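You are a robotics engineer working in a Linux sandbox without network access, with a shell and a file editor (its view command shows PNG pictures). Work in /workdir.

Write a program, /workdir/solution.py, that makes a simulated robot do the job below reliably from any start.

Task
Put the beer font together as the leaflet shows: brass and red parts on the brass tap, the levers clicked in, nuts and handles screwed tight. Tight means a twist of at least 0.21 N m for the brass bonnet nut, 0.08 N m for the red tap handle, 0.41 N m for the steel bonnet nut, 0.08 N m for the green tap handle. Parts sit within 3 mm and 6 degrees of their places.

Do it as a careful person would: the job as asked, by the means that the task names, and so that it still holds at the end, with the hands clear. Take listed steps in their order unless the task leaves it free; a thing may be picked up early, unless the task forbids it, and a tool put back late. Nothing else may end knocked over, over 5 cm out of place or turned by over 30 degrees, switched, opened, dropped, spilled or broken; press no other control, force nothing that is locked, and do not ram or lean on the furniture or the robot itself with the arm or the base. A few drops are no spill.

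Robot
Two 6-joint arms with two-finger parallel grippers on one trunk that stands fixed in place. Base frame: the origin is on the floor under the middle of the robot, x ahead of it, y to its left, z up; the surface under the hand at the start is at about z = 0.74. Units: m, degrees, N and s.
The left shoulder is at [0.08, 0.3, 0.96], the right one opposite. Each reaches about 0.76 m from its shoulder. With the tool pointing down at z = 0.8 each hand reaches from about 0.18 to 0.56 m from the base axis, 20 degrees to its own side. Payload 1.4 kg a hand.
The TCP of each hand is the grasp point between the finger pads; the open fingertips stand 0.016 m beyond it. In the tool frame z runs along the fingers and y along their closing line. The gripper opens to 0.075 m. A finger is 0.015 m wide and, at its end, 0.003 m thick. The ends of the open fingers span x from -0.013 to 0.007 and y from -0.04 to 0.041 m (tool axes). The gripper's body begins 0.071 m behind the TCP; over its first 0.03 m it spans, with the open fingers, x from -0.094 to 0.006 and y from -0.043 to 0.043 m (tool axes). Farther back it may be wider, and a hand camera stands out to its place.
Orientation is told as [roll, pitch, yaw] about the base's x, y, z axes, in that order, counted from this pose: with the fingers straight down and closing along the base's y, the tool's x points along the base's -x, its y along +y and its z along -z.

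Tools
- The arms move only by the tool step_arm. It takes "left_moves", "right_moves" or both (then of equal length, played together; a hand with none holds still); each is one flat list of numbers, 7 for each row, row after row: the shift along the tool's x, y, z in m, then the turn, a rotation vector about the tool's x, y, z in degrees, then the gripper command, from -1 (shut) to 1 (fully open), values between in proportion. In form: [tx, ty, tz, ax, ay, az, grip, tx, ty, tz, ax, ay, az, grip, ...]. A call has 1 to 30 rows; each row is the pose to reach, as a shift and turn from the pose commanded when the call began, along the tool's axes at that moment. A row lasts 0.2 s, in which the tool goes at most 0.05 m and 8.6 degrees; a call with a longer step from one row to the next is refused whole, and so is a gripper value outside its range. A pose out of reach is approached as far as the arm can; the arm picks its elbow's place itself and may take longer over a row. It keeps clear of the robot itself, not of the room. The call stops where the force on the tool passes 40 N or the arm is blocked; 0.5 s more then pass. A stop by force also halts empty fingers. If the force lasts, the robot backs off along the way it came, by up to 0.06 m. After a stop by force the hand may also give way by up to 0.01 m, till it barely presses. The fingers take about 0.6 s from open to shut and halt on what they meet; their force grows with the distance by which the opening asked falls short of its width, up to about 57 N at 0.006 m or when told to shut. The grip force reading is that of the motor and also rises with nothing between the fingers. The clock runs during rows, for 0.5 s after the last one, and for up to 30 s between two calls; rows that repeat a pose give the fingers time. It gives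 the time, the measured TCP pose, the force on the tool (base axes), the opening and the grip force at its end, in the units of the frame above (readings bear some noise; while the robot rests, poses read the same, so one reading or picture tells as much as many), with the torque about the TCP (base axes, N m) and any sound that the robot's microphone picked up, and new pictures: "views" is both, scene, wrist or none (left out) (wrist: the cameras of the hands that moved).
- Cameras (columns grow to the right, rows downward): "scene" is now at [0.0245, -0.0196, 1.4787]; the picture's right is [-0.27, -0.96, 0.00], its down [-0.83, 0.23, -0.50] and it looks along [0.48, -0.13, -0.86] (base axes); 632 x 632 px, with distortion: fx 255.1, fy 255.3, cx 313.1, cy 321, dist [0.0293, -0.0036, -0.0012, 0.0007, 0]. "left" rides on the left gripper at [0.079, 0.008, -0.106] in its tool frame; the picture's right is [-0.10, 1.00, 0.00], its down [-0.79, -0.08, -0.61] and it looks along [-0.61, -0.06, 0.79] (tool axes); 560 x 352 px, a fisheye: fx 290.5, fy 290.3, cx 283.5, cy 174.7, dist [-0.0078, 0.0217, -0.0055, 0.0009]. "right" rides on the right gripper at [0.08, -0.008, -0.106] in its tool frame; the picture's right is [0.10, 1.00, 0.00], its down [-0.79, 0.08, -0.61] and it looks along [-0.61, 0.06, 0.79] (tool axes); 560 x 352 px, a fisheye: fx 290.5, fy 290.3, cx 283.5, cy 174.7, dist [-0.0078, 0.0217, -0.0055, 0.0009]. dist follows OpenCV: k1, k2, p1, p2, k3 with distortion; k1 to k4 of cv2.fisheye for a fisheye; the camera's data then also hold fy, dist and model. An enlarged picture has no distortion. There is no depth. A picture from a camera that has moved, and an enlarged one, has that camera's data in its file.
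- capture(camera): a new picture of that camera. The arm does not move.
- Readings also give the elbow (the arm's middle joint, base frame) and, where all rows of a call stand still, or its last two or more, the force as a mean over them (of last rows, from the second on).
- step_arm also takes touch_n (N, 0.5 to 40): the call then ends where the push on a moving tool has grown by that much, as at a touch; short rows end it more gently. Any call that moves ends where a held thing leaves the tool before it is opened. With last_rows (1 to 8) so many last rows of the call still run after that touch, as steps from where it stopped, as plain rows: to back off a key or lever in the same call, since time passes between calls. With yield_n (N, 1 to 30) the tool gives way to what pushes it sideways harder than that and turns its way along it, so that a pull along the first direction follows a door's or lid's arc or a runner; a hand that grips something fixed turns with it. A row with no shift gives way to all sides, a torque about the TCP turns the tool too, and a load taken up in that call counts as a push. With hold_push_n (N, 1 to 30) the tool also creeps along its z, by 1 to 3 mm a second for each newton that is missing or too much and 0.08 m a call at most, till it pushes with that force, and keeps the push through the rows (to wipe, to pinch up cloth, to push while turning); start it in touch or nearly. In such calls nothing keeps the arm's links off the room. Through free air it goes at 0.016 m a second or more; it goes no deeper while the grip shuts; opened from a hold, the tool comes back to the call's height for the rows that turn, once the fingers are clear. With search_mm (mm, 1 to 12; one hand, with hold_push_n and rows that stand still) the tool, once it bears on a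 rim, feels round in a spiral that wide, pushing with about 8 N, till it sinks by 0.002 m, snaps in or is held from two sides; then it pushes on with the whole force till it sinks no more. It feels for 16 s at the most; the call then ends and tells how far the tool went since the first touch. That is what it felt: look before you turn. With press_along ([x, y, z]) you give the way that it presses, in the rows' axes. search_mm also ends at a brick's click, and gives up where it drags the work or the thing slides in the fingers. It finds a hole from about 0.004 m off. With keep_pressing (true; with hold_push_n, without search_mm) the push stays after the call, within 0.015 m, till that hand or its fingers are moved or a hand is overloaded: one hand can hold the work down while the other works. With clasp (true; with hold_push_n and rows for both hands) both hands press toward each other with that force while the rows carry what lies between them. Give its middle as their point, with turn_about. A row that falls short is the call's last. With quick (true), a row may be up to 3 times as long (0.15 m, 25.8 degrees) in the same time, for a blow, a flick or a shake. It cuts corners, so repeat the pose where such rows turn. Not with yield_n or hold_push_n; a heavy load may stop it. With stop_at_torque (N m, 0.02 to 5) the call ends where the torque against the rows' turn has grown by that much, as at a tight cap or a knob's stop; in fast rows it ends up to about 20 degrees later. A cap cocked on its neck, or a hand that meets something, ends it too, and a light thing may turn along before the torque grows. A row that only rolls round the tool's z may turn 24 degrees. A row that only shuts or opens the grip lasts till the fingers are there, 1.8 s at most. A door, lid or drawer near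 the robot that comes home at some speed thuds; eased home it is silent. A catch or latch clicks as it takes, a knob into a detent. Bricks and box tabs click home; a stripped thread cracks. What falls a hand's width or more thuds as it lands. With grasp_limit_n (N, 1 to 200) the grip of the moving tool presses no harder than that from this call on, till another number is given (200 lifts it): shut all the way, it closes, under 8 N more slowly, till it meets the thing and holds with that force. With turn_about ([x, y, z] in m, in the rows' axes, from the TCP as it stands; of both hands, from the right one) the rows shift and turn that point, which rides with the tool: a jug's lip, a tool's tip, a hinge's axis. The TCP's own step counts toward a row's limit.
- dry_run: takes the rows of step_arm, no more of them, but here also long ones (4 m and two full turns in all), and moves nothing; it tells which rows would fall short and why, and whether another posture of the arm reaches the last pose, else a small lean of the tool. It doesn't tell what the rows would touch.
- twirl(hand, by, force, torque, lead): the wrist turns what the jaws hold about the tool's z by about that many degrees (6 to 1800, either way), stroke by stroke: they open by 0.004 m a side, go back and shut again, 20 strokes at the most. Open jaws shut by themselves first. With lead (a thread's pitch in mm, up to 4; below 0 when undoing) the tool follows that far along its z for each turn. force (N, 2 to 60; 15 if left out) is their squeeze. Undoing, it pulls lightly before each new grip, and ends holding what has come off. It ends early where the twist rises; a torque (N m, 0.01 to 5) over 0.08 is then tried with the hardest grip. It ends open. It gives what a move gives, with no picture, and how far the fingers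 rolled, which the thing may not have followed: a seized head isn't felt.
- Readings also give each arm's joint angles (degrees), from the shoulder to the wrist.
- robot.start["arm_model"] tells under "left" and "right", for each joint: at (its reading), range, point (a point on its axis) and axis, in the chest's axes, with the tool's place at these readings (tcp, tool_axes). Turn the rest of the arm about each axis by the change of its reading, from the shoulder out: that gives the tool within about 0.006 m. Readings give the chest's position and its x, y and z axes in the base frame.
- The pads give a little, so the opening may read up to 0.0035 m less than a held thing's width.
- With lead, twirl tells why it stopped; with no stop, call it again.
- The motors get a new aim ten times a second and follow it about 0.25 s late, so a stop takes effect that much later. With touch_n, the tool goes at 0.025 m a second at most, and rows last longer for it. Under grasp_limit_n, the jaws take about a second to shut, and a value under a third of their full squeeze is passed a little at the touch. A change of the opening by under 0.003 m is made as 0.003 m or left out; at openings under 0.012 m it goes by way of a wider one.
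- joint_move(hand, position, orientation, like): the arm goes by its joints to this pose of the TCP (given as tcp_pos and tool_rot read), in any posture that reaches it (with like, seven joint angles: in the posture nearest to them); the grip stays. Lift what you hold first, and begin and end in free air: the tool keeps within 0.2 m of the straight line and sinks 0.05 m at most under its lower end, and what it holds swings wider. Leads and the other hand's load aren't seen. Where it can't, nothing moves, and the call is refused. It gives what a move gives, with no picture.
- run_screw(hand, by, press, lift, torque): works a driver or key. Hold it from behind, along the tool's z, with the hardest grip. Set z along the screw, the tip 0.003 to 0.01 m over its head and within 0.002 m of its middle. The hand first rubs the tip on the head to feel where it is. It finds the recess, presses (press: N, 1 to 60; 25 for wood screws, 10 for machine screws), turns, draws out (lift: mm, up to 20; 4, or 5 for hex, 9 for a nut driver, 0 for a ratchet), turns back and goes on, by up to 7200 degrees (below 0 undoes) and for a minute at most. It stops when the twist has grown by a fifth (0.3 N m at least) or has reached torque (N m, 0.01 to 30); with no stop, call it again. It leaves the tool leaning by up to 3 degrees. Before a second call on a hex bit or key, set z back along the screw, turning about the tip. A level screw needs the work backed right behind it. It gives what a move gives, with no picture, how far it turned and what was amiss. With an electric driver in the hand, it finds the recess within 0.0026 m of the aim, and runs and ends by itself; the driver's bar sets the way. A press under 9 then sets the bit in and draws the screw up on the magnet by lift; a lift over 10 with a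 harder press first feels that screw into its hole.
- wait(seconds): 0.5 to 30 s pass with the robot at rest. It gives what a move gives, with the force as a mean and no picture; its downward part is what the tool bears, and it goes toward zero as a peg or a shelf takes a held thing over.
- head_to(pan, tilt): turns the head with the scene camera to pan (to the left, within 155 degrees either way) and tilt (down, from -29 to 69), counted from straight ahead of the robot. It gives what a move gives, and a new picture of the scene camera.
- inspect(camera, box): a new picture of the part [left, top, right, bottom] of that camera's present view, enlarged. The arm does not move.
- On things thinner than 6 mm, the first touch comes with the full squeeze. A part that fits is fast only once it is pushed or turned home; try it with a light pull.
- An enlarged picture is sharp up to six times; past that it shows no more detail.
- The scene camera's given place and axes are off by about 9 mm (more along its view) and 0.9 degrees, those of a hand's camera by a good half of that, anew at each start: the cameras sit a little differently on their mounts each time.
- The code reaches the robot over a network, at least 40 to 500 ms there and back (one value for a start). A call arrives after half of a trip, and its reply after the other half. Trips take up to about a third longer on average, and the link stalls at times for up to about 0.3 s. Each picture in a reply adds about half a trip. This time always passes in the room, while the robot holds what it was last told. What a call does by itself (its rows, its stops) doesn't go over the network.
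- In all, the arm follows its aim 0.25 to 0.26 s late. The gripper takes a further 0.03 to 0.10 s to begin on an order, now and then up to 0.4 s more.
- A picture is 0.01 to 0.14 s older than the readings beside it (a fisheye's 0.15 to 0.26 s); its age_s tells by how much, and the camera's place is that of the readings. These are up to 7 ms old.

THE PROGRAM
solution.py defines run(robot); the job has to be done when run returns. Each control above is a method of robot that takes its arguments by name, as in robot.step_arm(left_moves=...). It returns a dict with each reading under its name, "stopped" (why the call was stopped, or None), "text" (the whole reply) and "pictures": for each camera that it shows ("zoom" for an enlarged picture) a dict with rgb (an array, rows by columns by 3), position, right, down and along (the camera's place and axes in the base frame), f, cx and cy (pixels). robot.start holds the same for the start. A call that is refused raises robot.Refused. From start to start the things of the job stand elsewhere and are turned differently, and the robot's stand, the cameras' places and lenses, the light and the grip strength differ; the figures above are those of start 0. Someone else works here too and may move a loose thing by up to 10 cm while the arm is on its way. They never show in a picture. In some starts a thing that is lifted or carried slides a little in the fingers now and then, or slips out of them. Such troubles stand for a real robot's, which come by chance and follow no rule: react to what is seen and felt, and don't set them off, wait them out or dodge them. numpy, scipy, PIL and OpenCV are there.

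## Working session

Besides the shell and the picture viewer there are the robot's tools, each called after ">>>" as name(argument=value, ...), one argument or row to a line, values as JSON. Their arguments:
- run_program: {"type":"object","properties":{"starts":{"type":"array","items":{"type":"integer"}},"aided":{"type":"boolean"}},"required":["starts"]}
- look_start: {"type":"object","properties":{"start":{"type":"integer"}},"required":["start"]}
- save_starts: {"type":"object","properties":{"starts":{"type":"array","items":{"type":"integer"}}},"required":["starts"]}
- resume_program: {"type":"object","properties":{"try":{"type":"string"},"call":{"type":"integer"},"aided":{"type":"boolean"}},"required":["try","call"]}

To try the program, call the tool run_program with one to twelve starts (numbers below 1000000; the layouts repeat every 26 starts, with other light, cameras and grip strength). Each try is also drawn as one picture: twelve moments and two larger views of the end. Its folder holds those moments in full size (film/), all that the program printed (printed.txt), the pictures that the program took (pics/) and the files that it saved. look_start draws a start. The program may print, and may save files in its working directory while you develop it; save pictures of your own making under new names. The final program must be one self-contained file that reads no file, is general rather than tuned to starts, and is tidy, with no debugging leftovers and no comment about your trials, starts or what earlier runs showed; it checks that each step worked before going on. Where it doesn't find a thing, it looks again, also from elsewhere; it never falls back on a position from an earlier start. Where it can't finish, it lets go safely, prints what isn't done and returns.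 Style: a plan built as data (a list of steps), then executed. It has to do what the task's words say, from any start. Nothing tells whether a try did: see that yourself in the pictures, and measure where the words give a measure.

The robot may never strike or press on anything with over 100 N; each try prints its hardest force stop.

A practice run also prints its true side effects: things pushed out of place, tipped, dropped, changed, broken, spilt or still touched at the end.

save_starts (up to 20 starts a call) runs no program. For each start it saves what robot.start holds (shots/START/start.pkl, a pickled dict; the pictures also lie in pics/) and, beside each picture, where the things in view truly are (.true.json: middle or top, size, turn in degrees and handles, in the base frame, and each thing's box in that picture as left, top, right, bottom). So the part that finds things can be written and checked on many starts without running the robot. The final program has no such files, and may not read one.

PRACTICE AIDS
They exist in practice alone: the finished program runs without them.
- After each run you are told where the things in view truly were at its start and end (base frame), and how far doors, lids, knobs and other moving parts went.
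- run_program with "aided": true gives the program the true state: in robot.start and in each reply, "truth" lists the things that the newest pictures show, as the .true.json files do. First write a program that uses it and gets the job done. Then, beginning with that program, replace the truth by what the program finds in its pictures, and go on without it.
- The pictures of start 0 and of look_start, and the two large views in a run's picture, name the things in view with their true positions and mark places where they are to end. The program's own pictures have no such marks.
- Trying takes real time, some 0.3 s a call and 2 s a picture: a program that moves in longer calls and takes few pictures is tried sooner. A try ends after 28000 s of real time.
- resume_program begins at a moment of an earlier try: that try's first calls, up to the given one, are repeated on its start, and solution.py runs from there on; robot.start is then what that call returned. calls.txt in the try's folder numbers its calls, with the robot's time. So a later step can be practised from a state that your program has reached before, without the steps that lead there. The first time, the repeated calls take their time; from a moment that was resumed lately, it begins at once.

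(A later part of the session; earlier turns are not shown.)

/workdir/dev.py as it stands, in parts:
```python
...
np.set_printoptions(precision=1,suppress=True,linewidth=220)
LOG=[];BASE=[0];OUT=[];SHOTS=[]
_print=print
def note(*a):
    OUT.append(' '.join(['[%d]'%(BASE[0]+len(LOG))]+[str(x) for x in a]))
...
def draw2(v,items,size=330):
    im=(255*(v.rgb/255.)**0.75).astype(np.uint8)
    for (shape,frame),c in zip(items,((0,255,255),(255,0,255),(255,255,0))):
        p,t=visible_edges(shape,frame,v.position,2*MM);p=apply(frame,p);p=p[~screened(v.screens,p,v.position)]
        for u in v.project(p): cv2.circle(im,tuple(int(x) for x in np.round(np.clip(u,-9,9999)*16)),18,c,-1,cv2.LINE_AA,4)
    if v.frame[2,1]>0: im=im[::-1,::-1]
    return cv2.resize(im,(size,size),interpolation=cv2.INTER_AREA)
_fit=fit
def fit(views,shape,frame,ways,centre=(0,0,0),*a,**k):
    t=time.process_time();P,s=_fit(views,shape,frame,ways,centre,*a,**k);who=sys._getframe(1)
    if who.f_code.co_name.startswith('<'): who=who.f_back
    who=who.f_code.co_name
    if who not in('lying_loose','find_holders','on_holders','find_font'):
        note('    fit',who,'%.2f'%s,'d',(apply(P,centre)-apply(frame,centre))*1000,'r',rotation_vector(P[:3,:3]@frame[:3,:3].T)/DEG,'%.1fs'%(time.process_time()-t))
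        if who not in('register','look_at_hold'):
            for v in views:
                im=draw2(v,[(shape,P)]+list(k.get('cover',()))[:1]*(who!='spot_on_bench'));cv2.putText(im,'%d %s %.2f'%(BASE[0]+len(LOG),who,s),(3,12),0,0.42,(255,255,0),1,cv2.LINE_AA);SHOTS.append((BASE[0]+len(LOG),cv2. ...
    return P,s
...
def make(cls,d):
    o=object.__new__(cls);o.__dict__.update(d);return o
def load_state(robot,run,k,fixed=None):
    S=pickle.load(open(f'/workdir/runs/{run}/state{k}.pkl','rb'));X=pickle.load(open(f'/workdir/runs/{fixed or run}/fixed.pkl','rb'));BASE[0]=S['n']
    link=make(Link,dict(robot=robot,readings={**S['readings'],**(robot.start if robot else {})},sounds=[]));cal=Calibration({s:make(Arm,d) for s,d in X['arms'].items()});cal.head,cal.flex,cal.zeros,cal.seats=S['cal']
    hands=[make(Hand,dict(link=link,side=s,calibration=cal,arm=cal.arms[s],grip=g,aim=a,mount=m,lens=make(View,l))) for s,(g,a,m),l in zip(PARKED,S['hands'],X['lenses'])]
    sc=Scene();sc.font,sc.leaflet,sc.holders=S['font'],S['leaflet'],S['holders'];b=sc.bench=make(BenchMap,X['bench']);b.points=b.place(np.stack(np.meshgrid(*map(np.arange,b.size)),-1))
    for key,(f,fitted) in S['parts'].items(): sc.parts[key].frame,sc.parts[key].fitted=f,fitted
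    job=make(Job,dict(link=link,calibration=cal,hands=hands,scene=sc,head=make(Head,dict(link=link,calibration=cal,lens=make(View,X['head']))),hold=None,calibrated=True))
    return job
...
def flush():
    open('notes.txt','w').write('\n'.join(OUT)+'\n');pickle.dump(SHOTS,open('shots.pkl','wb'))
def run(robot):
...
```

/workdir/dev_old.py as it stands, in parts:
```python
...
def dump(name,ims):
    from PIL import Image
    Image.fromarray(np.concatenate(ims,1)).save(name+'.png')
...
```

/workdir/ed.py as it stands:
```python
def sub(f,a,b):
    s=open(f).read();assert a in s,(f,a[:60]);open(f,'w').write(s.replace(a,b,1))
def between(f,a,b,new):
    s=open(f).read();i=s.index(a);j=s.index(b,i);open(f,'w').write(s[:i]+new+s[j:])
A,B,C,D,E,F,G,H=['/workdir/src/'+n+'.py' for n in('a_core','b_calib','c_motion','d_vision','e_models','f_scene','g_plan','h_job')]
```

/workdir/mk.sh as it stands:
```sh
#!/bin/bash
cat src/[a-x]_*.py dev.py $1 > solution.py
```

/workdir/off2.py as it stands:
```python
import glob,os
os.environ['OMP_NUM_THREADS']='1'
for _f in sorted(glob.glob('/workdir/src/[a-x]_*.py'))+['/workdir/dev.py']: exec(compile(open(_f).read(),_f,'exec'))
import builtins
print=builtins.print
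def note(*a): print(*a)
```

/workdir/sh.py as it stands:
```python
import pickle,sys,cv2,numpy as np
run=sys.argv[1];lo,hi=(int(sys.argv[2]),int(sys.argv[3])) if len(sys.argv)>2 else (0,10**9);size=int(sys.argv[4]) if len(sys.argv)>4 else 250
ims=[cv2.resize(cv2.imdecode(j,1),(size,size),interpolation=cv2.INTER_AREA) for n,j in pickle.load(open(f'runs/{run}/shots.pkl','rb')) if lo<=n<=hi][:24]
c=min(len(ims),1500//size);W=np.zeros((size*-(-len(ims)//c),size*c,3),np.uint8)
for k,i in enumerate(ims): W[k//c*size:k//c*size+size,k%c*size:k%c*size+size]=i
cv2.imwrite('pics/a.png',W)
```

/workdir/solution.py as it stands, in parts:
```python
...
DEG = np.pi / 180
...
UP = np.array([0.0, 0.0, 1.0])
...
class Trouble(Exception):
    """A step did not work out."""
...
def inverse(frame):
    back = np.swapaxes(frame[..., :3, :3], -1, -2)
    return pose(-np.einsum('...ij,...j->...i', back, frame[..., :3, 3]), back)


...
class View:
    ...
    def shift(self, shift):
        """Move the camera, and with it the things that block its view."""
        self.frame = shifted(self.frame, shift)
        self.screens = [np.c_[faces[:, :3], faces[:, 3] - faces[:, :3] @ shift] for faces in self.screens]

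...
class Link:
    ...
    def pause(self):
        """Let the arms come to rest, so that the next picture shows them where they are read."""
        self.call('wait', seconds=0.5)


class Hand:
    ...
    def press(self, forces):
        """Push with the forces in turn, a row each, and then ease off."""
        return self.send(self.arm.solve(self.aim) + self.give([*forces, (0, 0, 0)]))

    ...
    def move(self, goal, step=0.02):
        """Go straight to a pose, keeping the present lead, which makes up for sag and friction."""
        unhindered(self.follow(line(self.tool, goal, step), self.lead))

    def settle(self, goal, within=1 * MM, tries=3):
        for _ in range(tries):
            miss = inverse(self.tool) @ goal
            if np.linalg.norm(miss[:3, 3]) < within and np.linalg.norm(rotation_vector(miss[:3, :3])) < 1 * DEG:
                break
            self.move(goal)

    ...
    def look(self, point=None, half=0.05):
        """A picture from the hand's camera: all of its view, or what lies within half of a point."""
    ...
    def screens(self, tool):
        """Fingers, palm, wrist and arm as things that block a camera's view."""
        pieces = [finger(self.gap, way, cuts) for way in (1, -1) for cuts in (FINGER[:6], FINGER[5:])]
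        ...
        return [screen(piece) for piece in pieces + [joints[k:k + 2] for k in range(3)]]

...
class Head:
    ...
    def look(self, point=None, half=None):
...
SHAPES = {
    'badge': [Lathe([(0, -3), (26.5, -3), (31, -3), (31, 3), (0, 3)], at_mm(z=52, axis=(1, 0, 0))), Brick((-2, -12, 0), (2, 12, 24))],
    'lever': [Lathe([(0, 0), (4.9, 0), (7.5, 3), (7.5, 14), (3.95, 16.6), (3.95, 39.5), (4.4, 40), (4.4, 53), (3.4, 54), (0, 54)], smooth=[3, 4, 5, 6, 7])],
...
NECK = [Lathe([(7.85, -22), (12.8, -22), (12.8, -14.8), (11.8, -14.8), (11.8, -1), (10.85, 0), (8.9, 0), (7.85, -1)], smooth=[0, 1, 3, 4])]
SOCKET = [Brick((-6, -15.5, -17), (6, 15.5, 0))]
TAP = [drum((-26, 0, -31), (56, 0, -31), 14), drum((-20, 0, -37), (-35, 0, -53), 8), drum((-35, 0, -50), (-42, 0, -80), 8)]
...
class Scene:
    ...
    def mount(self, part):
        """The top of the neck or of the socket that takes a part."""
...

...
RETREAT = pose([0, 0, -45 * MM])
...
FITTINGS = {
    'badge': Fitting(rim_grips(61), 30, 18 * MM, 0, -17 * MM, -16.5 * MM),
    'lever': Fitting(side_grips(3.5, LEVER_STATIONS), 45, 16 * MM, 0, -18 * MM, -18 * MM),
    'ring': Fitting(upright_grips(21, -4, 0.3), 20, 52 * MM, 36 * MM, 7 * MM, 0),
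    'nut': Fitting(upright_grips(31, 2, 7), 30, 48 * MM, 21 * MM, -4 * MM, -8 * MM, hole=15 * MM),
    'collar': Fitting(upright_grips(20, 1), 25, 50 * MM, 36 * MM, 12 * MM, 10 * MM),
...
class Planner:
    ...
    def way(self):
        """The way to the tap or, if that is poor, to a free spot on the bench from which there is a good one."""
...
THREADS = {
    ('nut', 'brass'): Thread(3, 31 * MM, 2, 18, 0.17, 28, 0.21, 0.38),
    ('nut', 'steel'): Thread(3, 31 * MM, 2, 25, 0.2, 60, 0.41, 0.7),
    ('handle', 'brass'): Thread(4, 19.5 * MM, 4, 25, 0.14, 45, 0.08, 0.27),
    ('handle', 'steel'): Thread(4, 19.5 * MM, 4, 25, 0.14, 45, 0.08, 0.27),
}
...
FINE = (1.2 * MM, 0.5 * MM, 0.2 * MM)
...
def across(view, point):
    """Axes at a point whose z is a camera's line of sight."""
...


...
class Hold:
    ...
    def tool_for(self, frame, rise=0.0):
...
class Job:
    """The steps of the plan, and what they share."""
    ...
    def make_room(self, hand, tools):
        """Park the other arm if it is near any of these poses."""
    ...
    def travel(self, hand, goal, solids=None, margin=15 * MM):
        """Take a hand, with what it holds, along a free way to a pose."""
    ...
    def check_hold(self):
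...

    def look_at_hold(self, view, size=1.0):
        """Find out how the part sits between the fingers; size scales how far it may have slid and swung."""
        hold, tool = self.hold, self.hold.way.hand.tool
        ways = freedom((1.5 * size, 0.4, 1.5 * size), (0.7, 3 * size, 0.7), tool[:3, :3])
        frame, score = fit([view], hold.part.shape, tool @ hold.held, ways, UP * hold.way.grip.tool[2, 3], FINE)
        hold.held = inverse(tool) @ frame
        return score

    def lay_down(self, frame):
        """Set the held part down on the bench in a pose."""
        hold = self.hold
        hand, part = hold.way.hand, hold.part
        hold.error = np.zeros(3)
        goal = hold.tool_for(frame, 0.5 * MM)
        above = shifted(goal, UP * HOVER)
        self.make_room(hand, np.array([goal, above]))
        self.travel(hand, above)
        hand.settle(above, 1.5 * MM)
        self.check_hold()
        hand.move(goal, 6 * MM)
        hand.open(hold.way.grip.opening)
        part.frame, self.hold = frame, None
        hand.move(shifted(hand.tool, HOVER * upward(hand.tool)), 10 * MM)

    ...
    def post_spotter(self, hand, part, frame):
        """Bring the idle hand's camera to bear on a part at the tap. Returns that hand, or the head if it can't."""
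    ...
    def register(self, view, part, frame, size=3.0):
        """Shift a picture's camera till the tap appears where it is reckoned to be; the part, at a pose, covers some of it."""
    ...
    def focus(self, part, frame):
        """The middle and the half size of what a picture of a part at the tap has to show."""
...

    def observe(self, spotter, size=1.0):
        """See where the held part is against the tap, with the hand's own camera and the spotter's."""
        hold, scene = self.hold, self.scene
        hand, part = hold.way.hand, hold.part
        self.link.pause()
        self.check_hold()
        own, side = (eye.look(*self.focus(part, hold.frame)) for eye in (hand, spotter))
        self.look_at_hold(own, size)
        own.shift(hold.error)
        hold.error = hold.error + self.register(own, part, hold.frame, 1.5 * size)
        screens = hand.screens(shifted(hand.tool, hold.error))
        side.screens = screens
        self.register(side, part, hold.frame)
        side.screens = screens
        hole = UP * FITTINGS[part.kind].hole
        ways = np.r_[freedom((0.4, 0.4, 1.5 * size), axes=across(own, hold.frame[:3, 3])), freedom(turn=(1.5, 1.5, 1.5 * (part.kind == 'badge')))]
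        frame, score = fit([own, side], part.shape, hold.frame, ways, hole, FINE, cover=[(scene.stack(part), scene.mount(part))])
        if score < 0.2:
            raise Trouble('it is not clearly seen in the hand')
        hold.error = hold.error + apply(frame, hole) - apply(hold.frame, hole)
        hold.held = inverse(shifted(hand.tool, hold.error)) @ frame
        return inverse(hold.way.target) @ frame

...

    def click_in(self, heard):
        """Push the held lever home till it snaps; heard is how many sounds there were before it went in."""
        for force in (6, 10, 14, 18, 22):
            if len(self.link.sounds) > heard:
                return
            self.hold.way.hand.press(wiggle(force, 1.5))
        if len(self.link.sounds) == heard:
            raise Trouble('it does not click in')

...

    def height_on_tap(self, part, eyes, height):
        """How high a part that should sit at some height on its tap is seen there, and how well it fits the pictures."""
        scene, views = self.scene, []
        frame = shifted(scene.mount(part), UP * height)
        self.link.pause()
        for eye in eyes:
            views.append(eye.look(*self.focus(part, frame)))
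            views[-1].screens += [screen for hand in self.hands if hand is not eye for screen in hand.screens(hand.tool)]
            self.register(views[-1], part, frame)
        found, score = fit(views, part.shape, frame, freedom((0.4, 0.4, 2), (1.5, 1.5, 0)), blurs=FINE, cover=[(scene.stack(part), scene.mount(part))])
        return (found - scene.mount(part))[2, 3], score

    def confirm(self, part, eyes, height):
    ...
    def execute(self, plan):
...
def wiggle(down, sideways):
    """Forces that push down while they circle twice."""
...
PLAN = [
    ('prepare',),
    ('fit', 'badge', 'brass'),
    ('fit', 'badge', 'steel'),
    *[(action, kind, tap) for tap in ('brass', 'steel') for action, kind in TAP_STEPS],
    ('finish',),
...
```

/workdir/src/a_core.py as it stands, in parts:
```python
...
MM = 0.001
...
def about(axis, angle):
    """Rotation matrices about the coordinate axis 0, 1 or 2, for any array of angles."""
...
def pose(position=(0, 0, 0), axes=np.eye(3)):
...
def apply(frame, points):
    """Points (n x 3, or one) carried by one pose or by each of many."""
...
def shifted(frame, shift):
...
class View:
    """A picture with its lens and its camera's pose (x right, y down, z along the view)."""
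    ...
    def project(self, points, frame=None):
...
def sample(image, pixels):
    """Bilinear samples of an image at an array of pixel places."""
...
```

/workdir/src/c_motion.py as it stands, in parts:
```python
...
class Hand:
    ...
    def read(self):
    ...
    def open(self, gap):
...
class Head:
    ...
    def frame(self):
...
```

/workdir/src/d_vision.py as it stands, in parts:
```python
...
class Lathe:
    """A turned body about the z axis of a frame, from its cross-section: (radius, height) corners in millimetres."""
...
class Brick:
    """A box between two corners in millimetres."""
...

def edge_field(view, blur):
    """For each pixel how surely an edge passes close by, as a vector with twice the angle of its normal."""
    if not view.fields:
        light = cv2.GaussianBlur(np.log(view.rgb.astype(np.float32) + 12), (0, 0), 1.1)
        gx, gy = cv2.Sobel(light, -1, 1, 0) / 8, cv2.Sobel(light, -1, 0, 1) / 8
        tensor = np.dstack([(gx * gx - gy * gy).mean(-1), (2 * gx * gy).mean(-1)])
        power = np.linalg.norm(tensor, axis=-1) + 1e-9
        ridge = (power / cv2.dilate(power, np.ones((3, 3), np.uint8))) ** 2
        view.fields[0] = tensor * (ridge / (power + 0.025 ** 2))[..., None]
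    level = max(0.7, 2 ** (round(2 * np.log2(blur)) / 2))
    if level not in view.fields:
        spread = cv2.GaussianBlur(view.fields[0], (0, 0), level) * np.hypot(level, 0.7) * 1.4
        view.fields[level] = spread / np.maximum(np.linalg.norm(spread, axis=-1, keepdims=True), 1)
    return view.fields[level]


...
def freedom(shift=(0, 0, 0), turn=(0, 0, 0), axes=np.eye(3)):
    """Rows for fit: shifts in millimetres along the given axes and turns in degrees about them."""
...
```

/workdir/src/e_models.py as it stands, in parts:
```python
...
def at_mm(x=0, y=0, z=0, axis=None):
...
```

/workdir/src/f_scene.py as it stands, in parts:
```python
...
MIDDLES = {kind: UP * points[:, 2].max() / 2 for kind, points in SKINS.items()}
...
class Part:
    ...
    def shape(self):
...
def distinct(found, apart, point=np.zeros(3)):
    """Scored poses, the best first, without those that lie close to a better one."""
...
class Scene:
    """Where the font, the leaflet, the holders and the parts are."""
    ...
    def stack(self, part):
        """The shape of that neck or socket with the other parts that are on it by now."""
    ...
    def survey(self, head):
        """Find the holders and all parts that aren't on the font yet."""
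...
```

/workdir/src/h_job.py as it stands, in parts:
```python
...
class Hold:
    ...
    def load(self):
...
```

```bash
cd /workdir && cat > t30.py <<'E'
exec(open('off2.py').read())
import json
def lv(p):
    d=json.load(open(p+'.json'));d['rgb']=np.array(Image.open(p+'.png').convert('RGB'));return View(d)
v=lv('runs/030_start0/pics/190_zoom');print(v.size,v.position,v.frame[:3,2])
g=pose([0.562,-0.153,1.039-0.0415],about(2,0))
best=None
sh=[Lathe([(0,-3),(31,-3),(31,3),(0,3)],at_mm(z=52,axis=(1,0,0))),Brick((-2,-12,0),(2,12,24))]
for dy in(-.012,0,.012):
  for dz in(-.012,0,.012):
    P,s=_fit([v],sh,shifted(g,[0,dy,dz]),freedom((6,6,6),(3,3,3)),(0,0,.05),(5*MM,2*MM,.7*MM,.2*MM))
    if best is None or s>best[1]:best=P,s
P,s=best;print(s,P[:3,3]*1000)
rs=np.arange(24,33,0.2);a=np.linspace(0,2*np.pi,72)
for lo,hi in((200,250),(290,340),(110,160)):
    aa=np.radians(np.linspace(lo,hi,20))
    pts=np.stack([-3+0*rs[:,None]*aa,rs[:,None]*np.cos(aa),52+rs[:,None]*np.sin(aa)],-1)*MM
    val=sample(v.rgb.astype(np.float32),v.project(apply(P,pts)))
    print(np.round(val[...,0].mean(1)).astype(int))
print(rs)
cv2.imwrite('pics/a.png',draw2(v,[(sh,P)],700)[...,::-1])
E
python3 t30.py
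```

```text
[560 560] [ 0.4 -0.2  1. ] [1.  0.1 0. ]
0.6611073534349408 [ 569.4 -160.1  990.1]
[ 31  30  30  31  31  31  31  31  32  35  61 109 134 138 138 138 137 121  74  39  33  33  33  33  33  33  33  33  33  33  33  34  36  43  49  65 114 133 131 133 135 135 135 135 134]
[ 29  30  30  30  30  29  30  31  39  73 116 130 131 131 131 127 105  61  34  29  29  28  28  28  28  28  28  29  28  28  29  29  31  35  43  86 132 136 134 135 135 135 135 135 135]
[ 24  24  24  24  24  24  25  25  27  41  70  93  97  97  97  96  87  59  33  26  25  25  25  25  25  25  25  24  24  25  25  25  27  46  67  77 109 127 126 126 123 121 121 120 119]
[24.  24.2 24.4 24.6 24.8 25.  25.2 25.4 25.6 25.8 26.  26.2 26.4 26.6 26.8 27.  27.2 27.4 27.6 27.8 28.  28.2 28.4 28.6 28.8 29.  29.2 29.4 29.6 29.8 30.  30.2 30.4 30.6 30.8 31.  31.2 31.4 31.6 31.8 32.  32.2 32.4
 32.6 32.8]
```

View /workdir/pics/a.png

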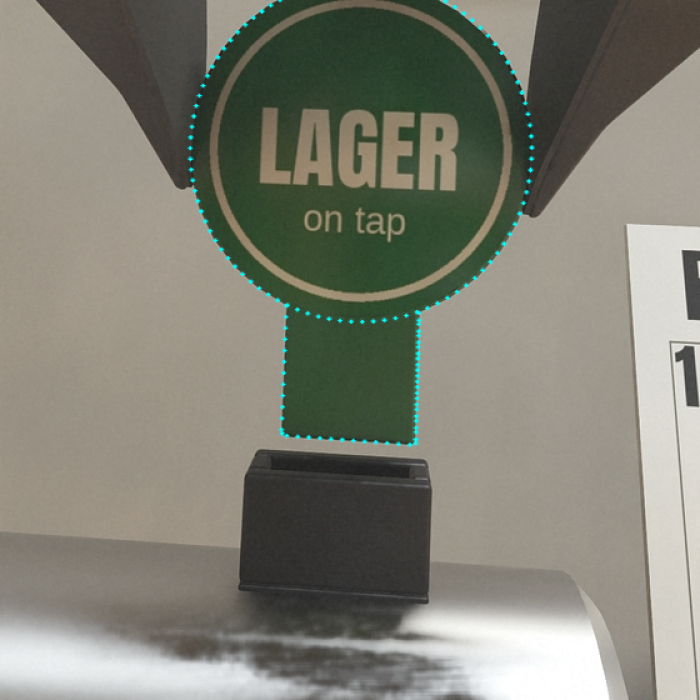

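```bash
cd /workdir && cat > /tmp/e.py <<'E'
exec(open('/workdir/ed.py').read())
sub(E,"(0, -3), (26.5, -3), (31, -3)","(0, -3), (26, -3), (27.45, -3), (31, -3)")
sub(E,"Brick((-6, -15.5, -17), (6, 15.5, 0))","Brick((-6, -15.7, -18), (6, 15.7, 0))")
between(H,"    def look_at_hold(","    def lay_down(",'''    def look_at_hold(self, view, cover=()):
        """Find out from the hand's own picture whether the part has slid or swung between the fingers, and by how much."""
        hold, tool = self.hold, shifted(self.hold.way.hand.tool, self.hold.error)
        ways = freedom((3, 0.7, 3), (1.5, 6, 1.5), tool[:3, :3])
        (_, still), (frame, score) = (fit([view], hold.part.shape, hold.frame, size * ways, UP * hold.way.grip.tool[2, 3], FINE, cover=cover) for size in (0.05, 1))
        if score > still + 0.08:
            hold.held = inverse(tool) @ frame

''')
between(H,"    def observe(","    def click_in(",'''    def observe(self, spotter, size=1.5):
        """See where the held part is against its place on the tap; size is how far off the hand may be, in millimetres.

        The hand's own camera tells two directions, and the spotter's the one along the first one's line of sight.
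        """
        hold, scene = self.hold, self.scene
        hand, part = hold.way.hand, hold.part
        hole, cover = UP * FITTINGS[part.kind].hole, [(scene.stack(part), scene.mount(part))]
        self.link.pause()
        self.check_hold()
        own, side = (eye.look(*self.focus(part, hold.frame)) for eye in (hand, spotter))
        own.shift(hold.error)
        self.look_at_hold(own, cover)
        hold.error = hold.error + self.register(own, part, hold.frame, size)
        side.screens = screens = hand.screens(shifted(hand.tool, hold.error))
        self.register(side, part, hold.frame)
        side.screens = screens
        frame, _ = fit([side], part.shape, hold.frame, freedom((0, 0, size), axes=across(own, apply(hold.frame, hole))), hole, FINE, cover=cover)
        own.shift((frame - hold.frame)[:3, 3])
        hold.error = hold.error + (frame - hold.frame)[:3, 3]
        frame, score = fit([own, side], part.shape, frame, freedom((0.6, 0.6, 0.6), (1.2, 1.2, 1.2 * (part.kind == 'badge'))), hole, FINE[1:], cover=cover)
        if score < 0.2:
            raise Trouble('it is not clearly seen in the hand')
        hold.held = inverse(shifted(hand.tool, hold.error)) @ frame
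        return inverse(hold.way.target) @ frame

    def line_up(self, spotter, height, within):
        """Bring the held part upright over the tap at about a height."""
        hold = self.hold
        hand, hole = hold.way.hand, UP * FITTINGS[hold.part.kind].hole
        for _ in range(4):
            goal = hold.tool_for(hold.way.target, height)
            hand.move(goal, 4 * MM)
            hand.settle(goal, 0.4 * MM)
            seen = self.observe(spotter)
            if np.linalg.norm(apply(seen, hole)[:2]) < within and seen[2, 2] > np.cos(2.5 * DEG):
                return

    def lower(self, height, step):
        """Take the held part straight down to a height over the tap."""
        hold = self.hold
        hold.way.hand.move(shifted(hold.way.hand.tool, UP * (height - (hold.frame - hold.way.target)[2, 3])), step)

    def thread_on(self, spotter):
        """Lower the held part till it has entered, lining it up anew whenever it is held up."""
        hold = self.hold
        hand, fitting = hold.way.hand, FITTINGS[hold.part.kind]
        for attempt in range(4):
            self.line_up(spotter, fitting.entry + 3 * MM, 0.8 * MM)
            self.lower(fitting.entry - 5.5 * MM, 2 * MM)
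            if self.observe(spotter)[2, 3] < fitting.entry - 2.5 * MM:
                return
            hand.press(wiggle(2, 2 + attempt))
            if self.observe(spotter)[2, 3] < fitting.entry - 2.5 * MM:
                return
        raise Trouble('it does not go on')

    def slide_home(self, spotter):
        """Take a part that has entered down to where it is let go."""
        fitting = FITTINGS[self.hold.part.kind]
        for attempt in range(3):
            self.lower(fitting.release, 4 * MM)
            if attempt:
                self.hold.way.hand.press(wiggle(2, 1 + attempt))
            if self.observe(spotter)[2, 3] < fitting.release + 2 * MM:
                return
        raise Trouble('it does not go all the way on')

''')
between(H,"    def click_in(","    def height_on_tap(",'''    def click_in(self):
        """Push a lever that has entered home till it snaps."""
        heard = len(self.link.sounds)
        self.lower(FITTINGS['lever'].release, 4 * MM)
        for force in (6, 10, 14, 18, 22):
            if len(self.link.sounds) == heard:
                self.hold.way.hand.press(wiggle(force, 1.5))
        if len(self.link.sounds) == heard:
            raise Trouble('it does not click in')

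    def put_on(self):
        """Carry the held part to its tap, put it on, let go and see that it is there."""
        hold = self.hold
        hand, part, target, fitting = hold.way.hand, hold.part, hold.way.target, FITTINGS[hold.part.kind]
        ready = hold.tool_for(target, fitting.ready)
        self.make_room(hand, np.array([ready, hold.tool_for(target, fitting.release) @ RETREAT]))
        self.travel(hand, shifted(ready, UP * 8 * MM))
        hand.move(ready)
        self.check_hold()
        spotter = self.post_spotter(hand, part, hold.frame)
        self.observe(spotter, 3)
        goal = hold.tool_for(target, fitting.ready - 5 * MM)
        hand.move(goal, 4 * MM)
        hand.settle(goal)
        self.thread_on(spotter)
        if part.kind == 'lever':
            self.click_in()
        else:
            self.slide_home(spotter)
        hand.open(hold.way.grip.width + 16 * MM)
        rest = fitting.release if (part.kind, part.tap) in THREADS else fitting.seat
        part.frame, self.hold = shifted(target, UP * rest), None
        hand.move(hand.tool @ RETREAT, 10 * MM)
        self.confirm(part, [hand, spotter], rest)

''')
E
python3 /tmp/e.py && sed -i "s/if who not in('register','look_at_hold'):/if who not in('register','look_at_hold') and (who!='observe' or len(views)>1):/" dev.py && cat > e11.py <<'E'
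def main(robot):
    global ATTEMPTS
    ATTEMPTS=1;Job.recover=lambda s:None
    load_state(robot,'030_start0',3,'029_start0').execute(PLAN[3:])
E
./mk.sh e11.py && python3 -c "import ast;ast.parse(open('solution.py').read())"
```

```text
(no output)
```

>>> resume_program(
  try="030_start0",
  call=206,
  aided=true,
)

```text
start 0: the program ran to its end; ended at 327 s after 60 calls; force stops 0; side effects: none; picture: runs/031_start0/film.png
truly, at the start (base frame, m): white bearing ring middle [0.328, 0.184, 0.767], turned 79.0 degrees; brass collar middle [0.313, 0.025, 0.745], turned 40.0 degrees; red beer badge middle [0.432, 0.171, 0.797], turned -86.0 degrees; white bearing ring middle [0.42, -0.368, 0.767], turned 93.0 degrees; steel collar middle [0.272, -0.469, 0.745], turned -36.0 degrees; green beer badge middle [0.509, -0.449, 0.797], turned -93.0 degrees; brass tap lever middle [0.538, 0.062, 0.746], turned 10.0 degrees; brass bonnet nut middle [0.346, 0.3, 0.749], turned -43.0 degrees; red tap handle middle [0.535, 0.22, 0.752], turned 13.0 degrees; steel tap lever middle [0.326, -0.475, 0.746], turned -112.0 degrees; steel bonnet nut middle [0.305, -0.027, 0.749], turned -13.0 degrees; green tap handle middle [0.355, -0.199, 0.752], turned -176.0 degrees; steel parts holder middle [0.42, -0.373, 0.757], turned -87.0 degrees; red badge holder middle [0.43, 0.2, 0.755], turned -86.0 degrees; brass parts holder middle [0.327, 0.179, 0.757], turned -101.0 degrees; green badge holder middle [0.511, -0.419, 0.755], turned -93.0 degrees
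truly, at the end (base frame, m): white bearing ring middle [0.328, 0.184, 0.767], turned 79.0 degrees; brass collar middle [0.313, 0.025, 0.745], turned 40.0 degrees; red beer badge middle [0.56, -0.028, 1.017], turned -90.0 degrees; white bearing ring middle [0.42, -0.368, 0.767], turned 93.0 degrees; green beer badge middle [0.564, -0.152, 1.017], turned -90.0 degrees; brass tap lever middle [0.478, -0.028, 0.985], turned 93.0 degrees; brass bonnet nut middle [0.346, 0.3, 0.749], turned -43.0 degrees; red tap handle middle [0.535, 0.22, 0.752], turned 13.0 degrees; steel bonnet nut middle [0.305, -0.027, 0.749], turned -13.0 degrees; brass parts holder middle [0.327, 0.179, 0.757], turned -101.0 degrees; red badge holder middle [0.43, 0.2, 0.755], turned -86.0 degrees; steel parts holder middle [0.42, -0.373, 0.757], turned -87.0 degrees; folded teal t-shirt middle [0.206, 0.596, 0.77], turned -89.0 degrees; folded teal t-shirt middle [0.207, 0.601, 0.79], turned -90.0 degrees; folded teal t-shirt middle [0.211, 0.602, 0.75], turned -91.0 degrees
[266] fit the brass tap's ring: it is not where it was seen
[266] Not done: fit the brass tap's ring; fit the brass nut; screw the brass nut; fit the brass collar; fit the red handle; screw the red handle; fit the steel lever; fit
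```

```bash
cd /workdir && grep -v "fit register\|fit look_at" runs/031_start0/notes.txt | cut -c1-170 | tail -n +12; python3 sh.py 031_start0 225 300 250
```

```text
[225]     fit spot_on_bench 0.73 d [2.3 2.5 0.2] r [-0.2  0.9 -0.3] 0.1s
[225]     fit spot_on_bench 0.40 d [1.5 2.3 0.1] r [ 0.4 -2.1  3. ] 0.1s
[225]     fit spot_on_bench 0.41 d [1.5 2.2 0.1] r [-0.1  0.7  2.5] 0.1s
[226]     settle miss [-0.3  0.1 -0.1] lead [-0.   0.1 -0.1 -0.1 -0.2 -0.3]
[227]     squeeze 45 gap 7.4 F [-0.7  0.6  0.6] head 11 lean 5 side -0
[231]   spotter head 20 lean 77 side 0
[234]     fit observe 0.51 d [ 0.5 -1.7  0.7] r [0. 0. 0.] 0.1s
[234]     fit observe 0.54 d [-0.   0.2 -0.3] r [ 0.3  0.4 -0. ] 0.1s
[234]   seen [ 1.2 -3.4 17.9] tilt [-0.7  0.5] err [-0.5 -1.3  3.4] F [-0.5 -0.5  0.5] gap 7.4 true [0.478, -0.031, 1.021] yaw 94.0 tilt 1
[236]     settle miss [ 0.1  0.6 -0.6] lead [-0.   0.3 -0.3 -0.2 -0.4 -0.2]
[238]     settle miss [ 0.2 -0.2  0.3] lead [ 0.1 -0.   0.2 -0.7  0.1 -0.1]
[241]     fit observe 0.55 d [ 0.2 -0.8  0.3] r [0. 0. 0.] 0.1s
[241]     fit observe 0.54 d [-0. -0. -0.] r [-0.2  0.1  0. ] 0.1s
[241]   seen [-0.6 -1.6  2.9] tilt [-0.1  0.3] err [-1.3 -2.7  3.1] F [ 0.5 -0.3  1. ] gap 7.4 true [0.477, -0.029, 1.006] yaw 93.0 tilt 1
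[244]     settle miss [-0.1 -0.   0.1] lead [-0.  -0.   0.  -0.8  0.1  0.1]
[247]     fit observe 0.53 d [ 0.  -0.1  0. ] r [0. 0. 0.] 0.1s
[247]     fit observe 0.52 d [0.  0.1 0.2] r [ 0.1 -0.  -0. ] 0.1s
[247]   seen [ 0.  -0.2  3.3] tilt [-0.1 -0.1] err [-1.6 -3.   2.6] F [-0.9  0.3 -0.9] gap 7.4 true [0.478, -0.028, 1.006] yaw 93.0 tilt 0
[251]     fit observe 0.56 d [ 0. -0.  0.] r [0. 0. 0.] 0.0s
[251]     fit observe 0.60 d [0.  0.  0.5] r [ 0.2  0.1 -0. ] 0.0s
[251]   seen [ 1.2 -0.2 -3.5] tilt [-0.  -0.3] err [-1.3 -2.9  2.8] F [ 0.4 -0.2 -0.6] gap 7.4 true [0.478, -0.028, 0.999] yaw 93.0 tilt 0
[254]   !! step_arm heard: snap
[259]     fit height_on_tap 0.71 d [0.1 0.4 1.1] r [ 0.9  0.5 -0. ] 0.1s
[259]   on tap -16.9 (-18.0) score 0.71 true [0.478, -0.028, 0.985] yaw 93.0 tilt 0
[259] STEP 4 fit the brass tap's ring clock 319.0 cpu 7
[259]   way brass tap's ring left tap m 0.70 w 21 at [331.1 188.3 767.5] take head -90 lean 40 side 0 leave head -20 lean 40 side 0
[261]     settle miss [-0.9 -0.7 -0.2] lead [ 0.1  0.1 -0.5  0.5  0.5 -0.1]
[263]     fit spot_on_bench 0.35 d [ 2.5 14.9 -5.3] r [0. 0. 0.] 0.2s
[264]     settle miss [ 0.2 -0.1  0.7] lead [ 0.1  0.3 -0.4  0.4  0.4 -0.1]
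[266]     fit spot_on_bench 0.12 d [-0.7 -2.1  0.7] r [0. 0. 0.] 0.1s
[266] fit the brass tap's ring: it is not where it was seen
[266] Not done: fit the brass tap's ring; fit the brass nut; screw the brass nut; fit the brass collar; fit the red handle; screw the red handle; fit the steel lever; fit
[266] END clock None cpu 8
```

View /workdir/pics/a.png

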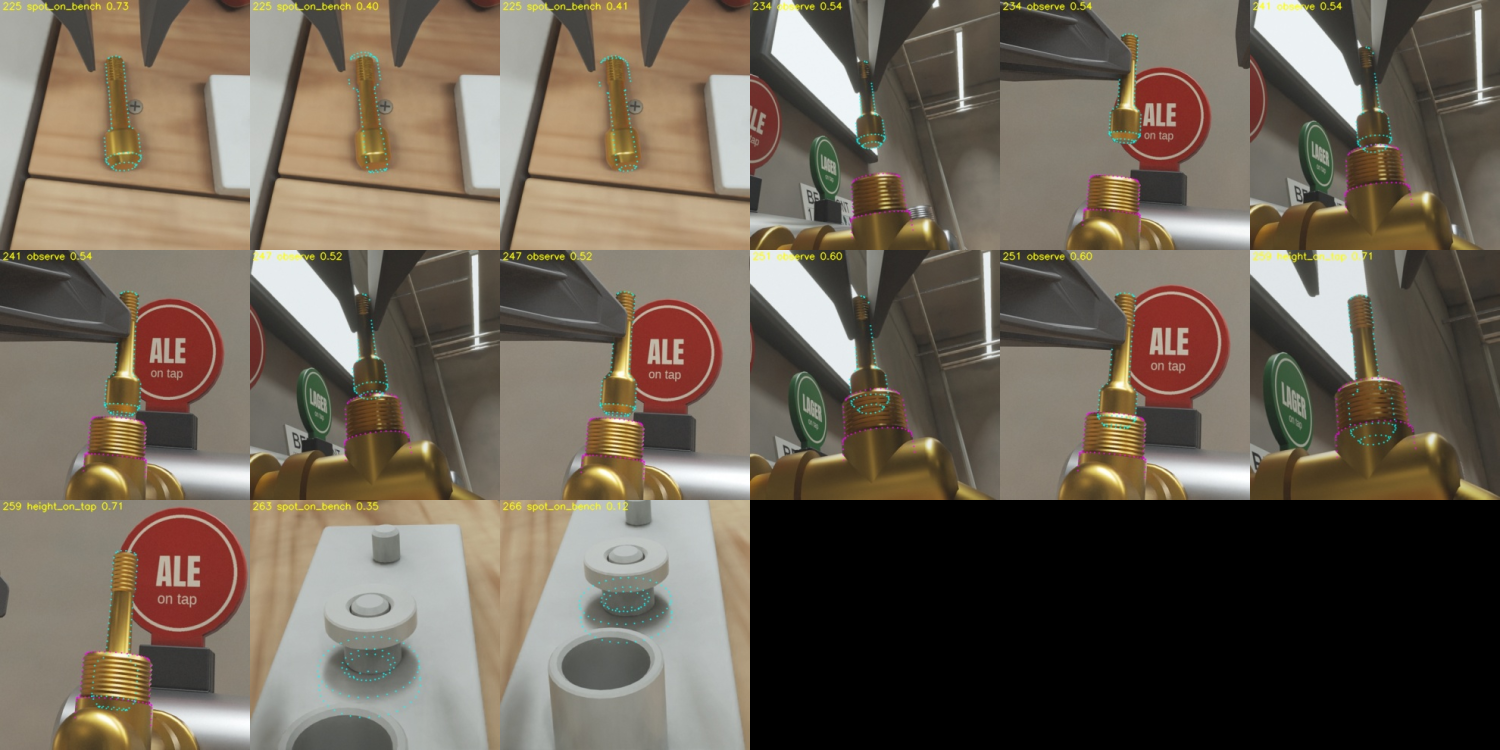

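```bash
cd /workdir && cat > /tmp/e.py <<'E'
exec(open('/workdir/ed.py').read())
V='/workdir/dev.py'
sub(V,"LOG=[];BASE=[0];OUT=[];SHOTS=[]","LOG=[];BASE=[0];OUT=[];SHOTS=[];FITS=[]")
sub(V,"        note('    fit',who,","""        enc=lambda sh:[(type(p).__name__,{k:v for k,v in p.__dict__.items() if k!='section'}) for p in sh]
        if all(type(v) is View for v in views): FITS.append(dict(n=BASE[0]+len(LOG),who=who,views=[v.__dict__|dict(rgb=int(v.rgb.sum(dtype=np.int64)),fields={}) for v in views],shape=enc(shape),frame=frame,ways=ways,centre=centre,a=a,cover=[(enc(s),f) for s,f in k.get('cover',())],P=P,s=s))
        note('    fit',who,""")
sub(V,"pickle.dump(SHOTS,open('shots.pkl','wb'))","pickle.dump(SHOTS,open('shots.pkl','wb'));pickle.dump(FITS,open('fits.pkl','wb'))")
open('/workdir/off2.py','a').write('''
import json
def lv(p):
    d=json.load(open(p+'.json'));d['rgb']=np.array(Image.open(p+'.png').convert('RGB'));return View(d)
def load_fits(run,pick=lambda f:True):
    F=[f for f in pickle.load(open(f'/workdir/runs/{run}/fits.pkl','rb')) if pick(f)];want={tuple(np.round(v['centre'],1)) for f in F for v in f['views']};ims={}
    for p in glob.glob(f'/workdir/runs/{run}/pics/*.json'):
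        d=json.load(open(p))
        if any(abs(d['cx']-w[0])+abs(d['cy']-w[1])<0.3 for w in want):
            im=np.array(Image.open(p[:-5]+'.png').convert('RGB'));ims[int(im.sum(dtype=np.int64))]=im
    dec=lambda sh:[Lathe(d['corners']/MM,d['frame'],d['smooth']) if t=='Lathe' else Brick(d['low']/MM,d['high']/MM) for t,d in sh]
    for f in F:
        f['views']=[make(View,v|dict(rgb=ims[v['rgb']])) for v in f['views']];f['shape']=dec(f['shape']);f['cover']=[(dec(s),x) for s,x in f['cover']]
    return F
def sheet(ims,cols=4,path='/workdir/pics/a.png'):
    size=ims[0].shape[0];c=min(len(ims),cols);W=np.zeros((size*-(-len(ims)//c),size*c,3),np.uint8)
    for k,i in enumerate(ims): W[k//c*size:k//c*size+size,k%c*size:k%c*size+size]=i
    cv2.imwrite(path,W[...,::-1])
''')
E
python3 /tmp/e.py; ls runs/031_start0/pics | tail -6; cat > t31.py <<'E'
exec(open('off2.py').read())
fs=sorted(glob.glob('runs/031_start0/pics/*.png'))[-2:]
job=load_state(None,'031_start0',4,'029_start0')
print([ (k,f[:3,3]*1000,np.degrees(np.arctan2(f[1,0],f[0,0]))) for k,f in job.scene.holders])
ims=[]
for p in fs:
    v=lv(p[:-4]);print(v.size)
    f=edge_field(v,0.7);ims+= [v.rgb[::-1,::-1],np.dstack([np.uint8(255*np.linalg.norm(f,axis=-1))]*3)[::-1,::-1]]
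sheet(ims[:2],2)
E
python3 t31.py
```

```text
297_zoom.json
297_zoom.png
301_zoom.json
301_zoom.png
304_zoom.json
304_zoom.png
[('ring', array([330.2, 183.4, 740. ]), np.float64(-9.802408757518458)), ('ring', array([ 432.7, -367.3,  740. ]), np.float64(3.8164794599964447)), ('badge', array([433. , 206.2, 740. ]), np.float64(4.938356522688083)), ('badge', array([ 523.6, -412.9,  740. ]), np.float64(-2.7978198984347498))]
[560 560]
[560 560]
```

View /workdir/pics/a.png

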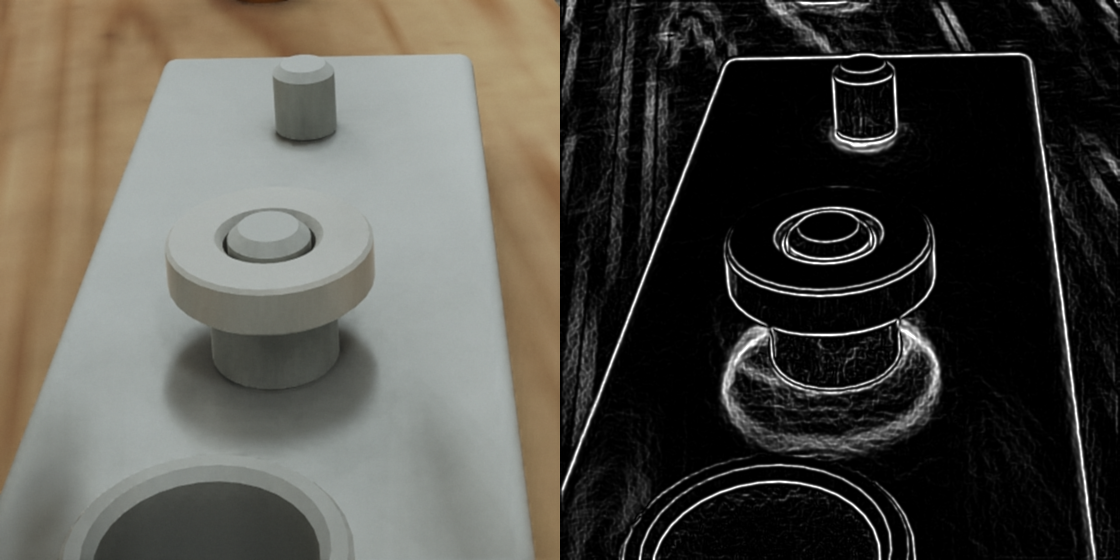

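```bash
cd /workdir && ls t*.py | tr '\n' ' '; grep -l "survey\|lying_loose" t*.py; cat t21.py; cat t20.py 2>/dev/null | head -60
```

```text
t1.py t10.py t11.py t12.py t13.py t14.py t15.py t16.py t17.py t18.py t19.py t2.py t20.py t21.py t22.py t23.py t24.py t3.py t30.py t31.py t4.py t5.py t6.py t7.py t8.py t9.py truecam.py tune.py t21.py
from off2 import *
import geo
def tiles(k):
    run=f'010_start{k}';fs=[f for f in sorted(glob.glob(f'runs/{run}/pics/*.png'),key=lambda f:int(f.split('/')[-1].split('_')[0])) if not f.split('/')[-1].startswith('000')]
    log=[d for d in pickle.load(open(f'runs/{run}/log.pkl','rb')) if d['pictures']];LOG[:]=log
    return [View(geo.load(f)) for f in fs[len(fs)-len(log):]]
def scene(k):
    f=f'pics/scene{k}.pkl'
    if os.path.exists(f): return pickle.load(open(f,'rb'))
    V=tiles(k);sc=Scene();sc.font,sc.leaflet,_,_=pickle.load(open(f'pics/sc{k}.pkl','rb'))
    sc.bench=BenchMap(V[1:9],(0.49,-0.02),(0.29,0.6),0.0008);sc.map_bench=lambda h:None;sc.survey(None);del sc.map_bench;sc.bench.fields={};sc.bench.rgb=sc.bench.rgb.astype(np.uint8);sc.bench.points=sc.bench.points.astype(np.float32)
    pickle.dump(sc,open(f,'wb'));return sc
if __name__=='__main__':
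  for k in sys.argv[1:]:
    sc=scene(int(k))
from off2 import *
job=load_state(None,sys.argv[1],1);sc=job.scene
for t in NECKS: p=sc.parts['badge',t];p.frame,p.fitted=shifted(sc.mount(p),-UP*0.0165),True
part=sc.parts[sys.argv[2],sys.argv[3]];P=Planner(job.hands,sc,part);print(part.middle,part.frame[:3,2]*10)
np.set_printoptions(precision=2,suppress=True,linewidth=200)
F,Q=P.on_bench(part.frame);print(Q);print(P.at_tap[1])
fr=along(part.frame[:3,3],part.frame[:3,2])@P.spins;T=P.bench_passes(fr@P.grips[:,None])
for h in job.hands:
    for g in range(len(P.grips)):
        s=np.argmin(T[0,g,:,2,2]);t=T[:,g,s];sl=h.slack(t)
        if sl.min()>-0.3:
            d=[h.clearance(t,opening(part.kind),[x]).min() for x in P.solids];k=np.argmin(d)
            print(h.side,g,hl(t[0]),'slack',sl/DEG,'clear',h.clearance(t,opening(part.kind),P.solids)*1000,'free',h.clearance(t,opening(part.kind),[])*1000,k,P.solids[k].frame[:3,3])
```

```bash
cd /workdir && cat > /tmp/e.py <<'E'
exec(open('/workdir/ed.py').read())
between(D,"def edge_field(","    level = max(0.7",'''def slopes(light, blur):
    """For each pixel how steeply the light changes, as a vector with twice the angle of that way."""
    light = cv2.GaussianBlur(light, (0, 0), blur)
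    gx, gy = cv2.Sobel(light, -1, 1, 0) / 8, cv2.Sobel(light, -1, 0, 1) / 8
    return np.dstack([(gx * gx - gy * gy).mean(-1), (2 * gx * gy).mean(-1)])


def edge_field(view, blur):
    """For each pixel how surely an edge passes close by, as such a vector. The soft edges of shadows count little."""
    if not view.fields:
        light = np.log(view.rgb.astype(np.float32) + 12)
        tensor = slopes(light, 1.1)
        power, wide = np.linalg.norm(tensor, axis=-1) + 1e-9, np.linalg.norm(slopes(light, 4), axis=-1)
        ridge = (power / cv2.dilate(power, np.ones((3, 3), np.uint8))) ** 2 * np.clip(1.3 - 1.6 * wide / power, 0, 1)
        view.fields[0] = tensor * (ridge / (power + 0.025 ** 2))[..., None]
''')
E
cp src/d_vision.py /tmp/d_old.py; python3 /tmp/e.py; python3 t31.py >/dev/null; cat > t32.py <<'E'
exec(open('off2.py').read())
import off2
for k in map(int,sys.argv[1:]):
    sc=pickle.load(open(f'pics/scene{k}.pkl','rb'));old={key:p.middle for key,p in sc.parts.items()}
    b=sc.bench;b.fields={};sc.map_bench=lambda h:None;off2.LOG[:]=[];off2.note=lambda *a:None
    ch=off2.Scene.choose;S={}
    def choose(self,part,found,least):
        d=off2.distinct(found,0.015,off2.MIDDLES[part.kind]);S[part.kind,part.tap]=[round(x[1],2) for x in d[:2]];return ch(self,part,found,least)
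    off2.Scene.choose=choose;sc.survey(None);off2.Scene.choose=ch
    print(k,len(sc.holders),' '.join('%s%s:%s%s'%(key[1][0],key[0][:3],'NONE' if p.frame is None else '%.0f'%(1000*np.linalg.norm(p.middle-old[key])),S[key]) for key,p in sc.parts.items() if key[0]!='ring').replace(', ','/'))
E
(python3 t32.py 7 8 9 10 11 12 > /tmp/o1 2>&1 & python3 t32.py 13 14 15 30 31 32 >/tmp/o2 2>&1; wait); cat /tmp/o1 /tmp/o2 | cut -c1-260
```

```text
7 4 bbad:1[1.07] sbad:0[1.05] blev:1[np.float64(0.83)/np.float64(0.41)] slev:0[np.float64(0.62)/np.float64(0.41)] bnut:0[np.float64(0.89)/np.float64(0.19)] snut:0[np.float64(0.81)/np.float64(0.24)] bcol:0[np.float64(0.72)/np.float64(0.45)] scol:0[np.float64(0.
8 4 bbad:1[1.07] sbad:1[1.06] blev:0[np.float64(0.73)/np.float64(0.32)] slev:2[np.float64(0.58)/np.float64(0.4)] bnut:0[np.float64(0.85)/np.float64(0.31)] snut:0[np.float64(0.77)/np.float64(0.23)] bcol:0[np.float64(0.98)/np.float64(0.32)] scol:0[np.float64(0.7
9 4 bbad:1[1.11] sbad:1[1.08] blev:1[np.float64(0.79)] slev:1[np.float64(0.63)/np.float64(0.5)] bnut:0[np.float64(0.92)/np.float64(0.27)] snut:0[np.float64(0.87)/np.float64(0.18)] bcol:0[np.float64(0.83)/np.float64(0.49)] scol:0[np.float64(0.81)/np.float64(0.3
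10 4 bbad:0[1.08] sbad:0[1.09] blev:0[np.float64(0.88)] slev:1[np.float64(0.55)/np.float64(0.39)] bnut:0[np.float64(0.9)/np.float64(0.27)] snut:0[np.float64(0.73)/np.float64(0.22)] bcol:0[np.float64(0.75)/np.float64(0.43)] scol:0[np.float64(0.75)/np.float64(0.
11 4 bbad:0[1.04] sbad:0[1.13] blev:0[np.float64(0.89)/np.float64(0.44)] slev:0[np.float64(0.7)/np.float64(0.57)] bnut:0[np.float64(0.83)/np.float64(0.28)] snut:0[np.float64(0.76)/np.float64(0.18)] bcol:0[np.float64(0.68)/np.float64(0.47)] scol:0[np.float64(0.
12 4 bbad:1[1.11] sbad:1[1.1] blev:1[np.float64(0.7)/np.float64(0.4)] slev:3[np.float64(0.67)/np.float64(0.47)] bnut:0[np.float64(0.99)/np.float64(0.19)] snut:0[np.float64(0.77)/np.float64(0.36)] bcol:0[np.float64(0.72)/np.float64(0.37)] scol:0[np.float64(0.68
13 4 bbad:0[1.11] sbad:0[1.1] blev:0[np.float64(0.71)/np.float64(0.41)] slev:1[np.float64(0.75)/np.float64(0.4)] bnut:0[np.float64(0.95)/np.float64(0.29)] snut:0[np.float64(0.85)/np.float64(0.21)] bcol:0[np.float64(0.77)/np.float64(0.43)] scol:0[np.float64(0.6
14 4 bbad:0[1.12] sbad:1[1.11] blev:0[np.float64(0.73)/np.float64(0.27)] slev:1[np.float64(0.63)/np.float64(0.49)] bnut:0[np.float64(0.92)/np.float64(0.31)] snut:0[np.float64(0.85)/np.float64(0.33)] bcol:0[np.float64(0.97)/np.float64(0.45)] scol:0[np.float64(0
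15 4 bbad:1[1.07] sbad:1[1.1] blev:1[np.float64(0.83)] slev:2[np.float64(0.64)/np.float64(0.37)] bnut:0[np.float64(0.84)/np.float64(0.28)] snut:0[np.float64(0.87)/np.float64(0.25)] bcol:0[np.float64(0.8)/np.float64(0.39)] scol:0[np.float64(0.77)/np.float64(0.3
30 4 bbad:0[1.05] sbad:1[1.1] blev:1[np.float64(0.66)/np.float64(0.33)] slev:1[np.float64(0.57)/np.float64(0.42)] bnut:0[np.float64(0.87)/np.float64(0.25)] snut:0[np.float64(0.82)/np.float64(0.17)] bcol:0[np.float64(0.74)/np.float64(0.48)] scol:0[np.float64(0.
31 4 bbad:1[1.1] sbad:1[1.05] blev:0[np.float64(0.75)/np.float64(0.47)] slev:1[np.float64(0.73)/np.float64(0.38)] bnut:0[np.float64(0.93)/np.float64(0.3)] snut:0[np.float64(0.86)/np.float64(0.22)] bcol:0[np.float64(0.79)/np.float64(0.42)] scol:0[np.float64(0.8
32 4 bbad:1[1.1] sbad:0[1.08] blev:5[np.float64(0.75)] slev:2[np.float64(0.51)/np.float64(0.47)] bnut:0[np.float64(0.98)/np.float64(0.31)] snut:0[np.float64(0.81)/np.float64(0.18)] bcol:0[np.float64(0.74)/np.float64(0.44)] scol:0[np.float64(0.84)/np.float64(0.
```

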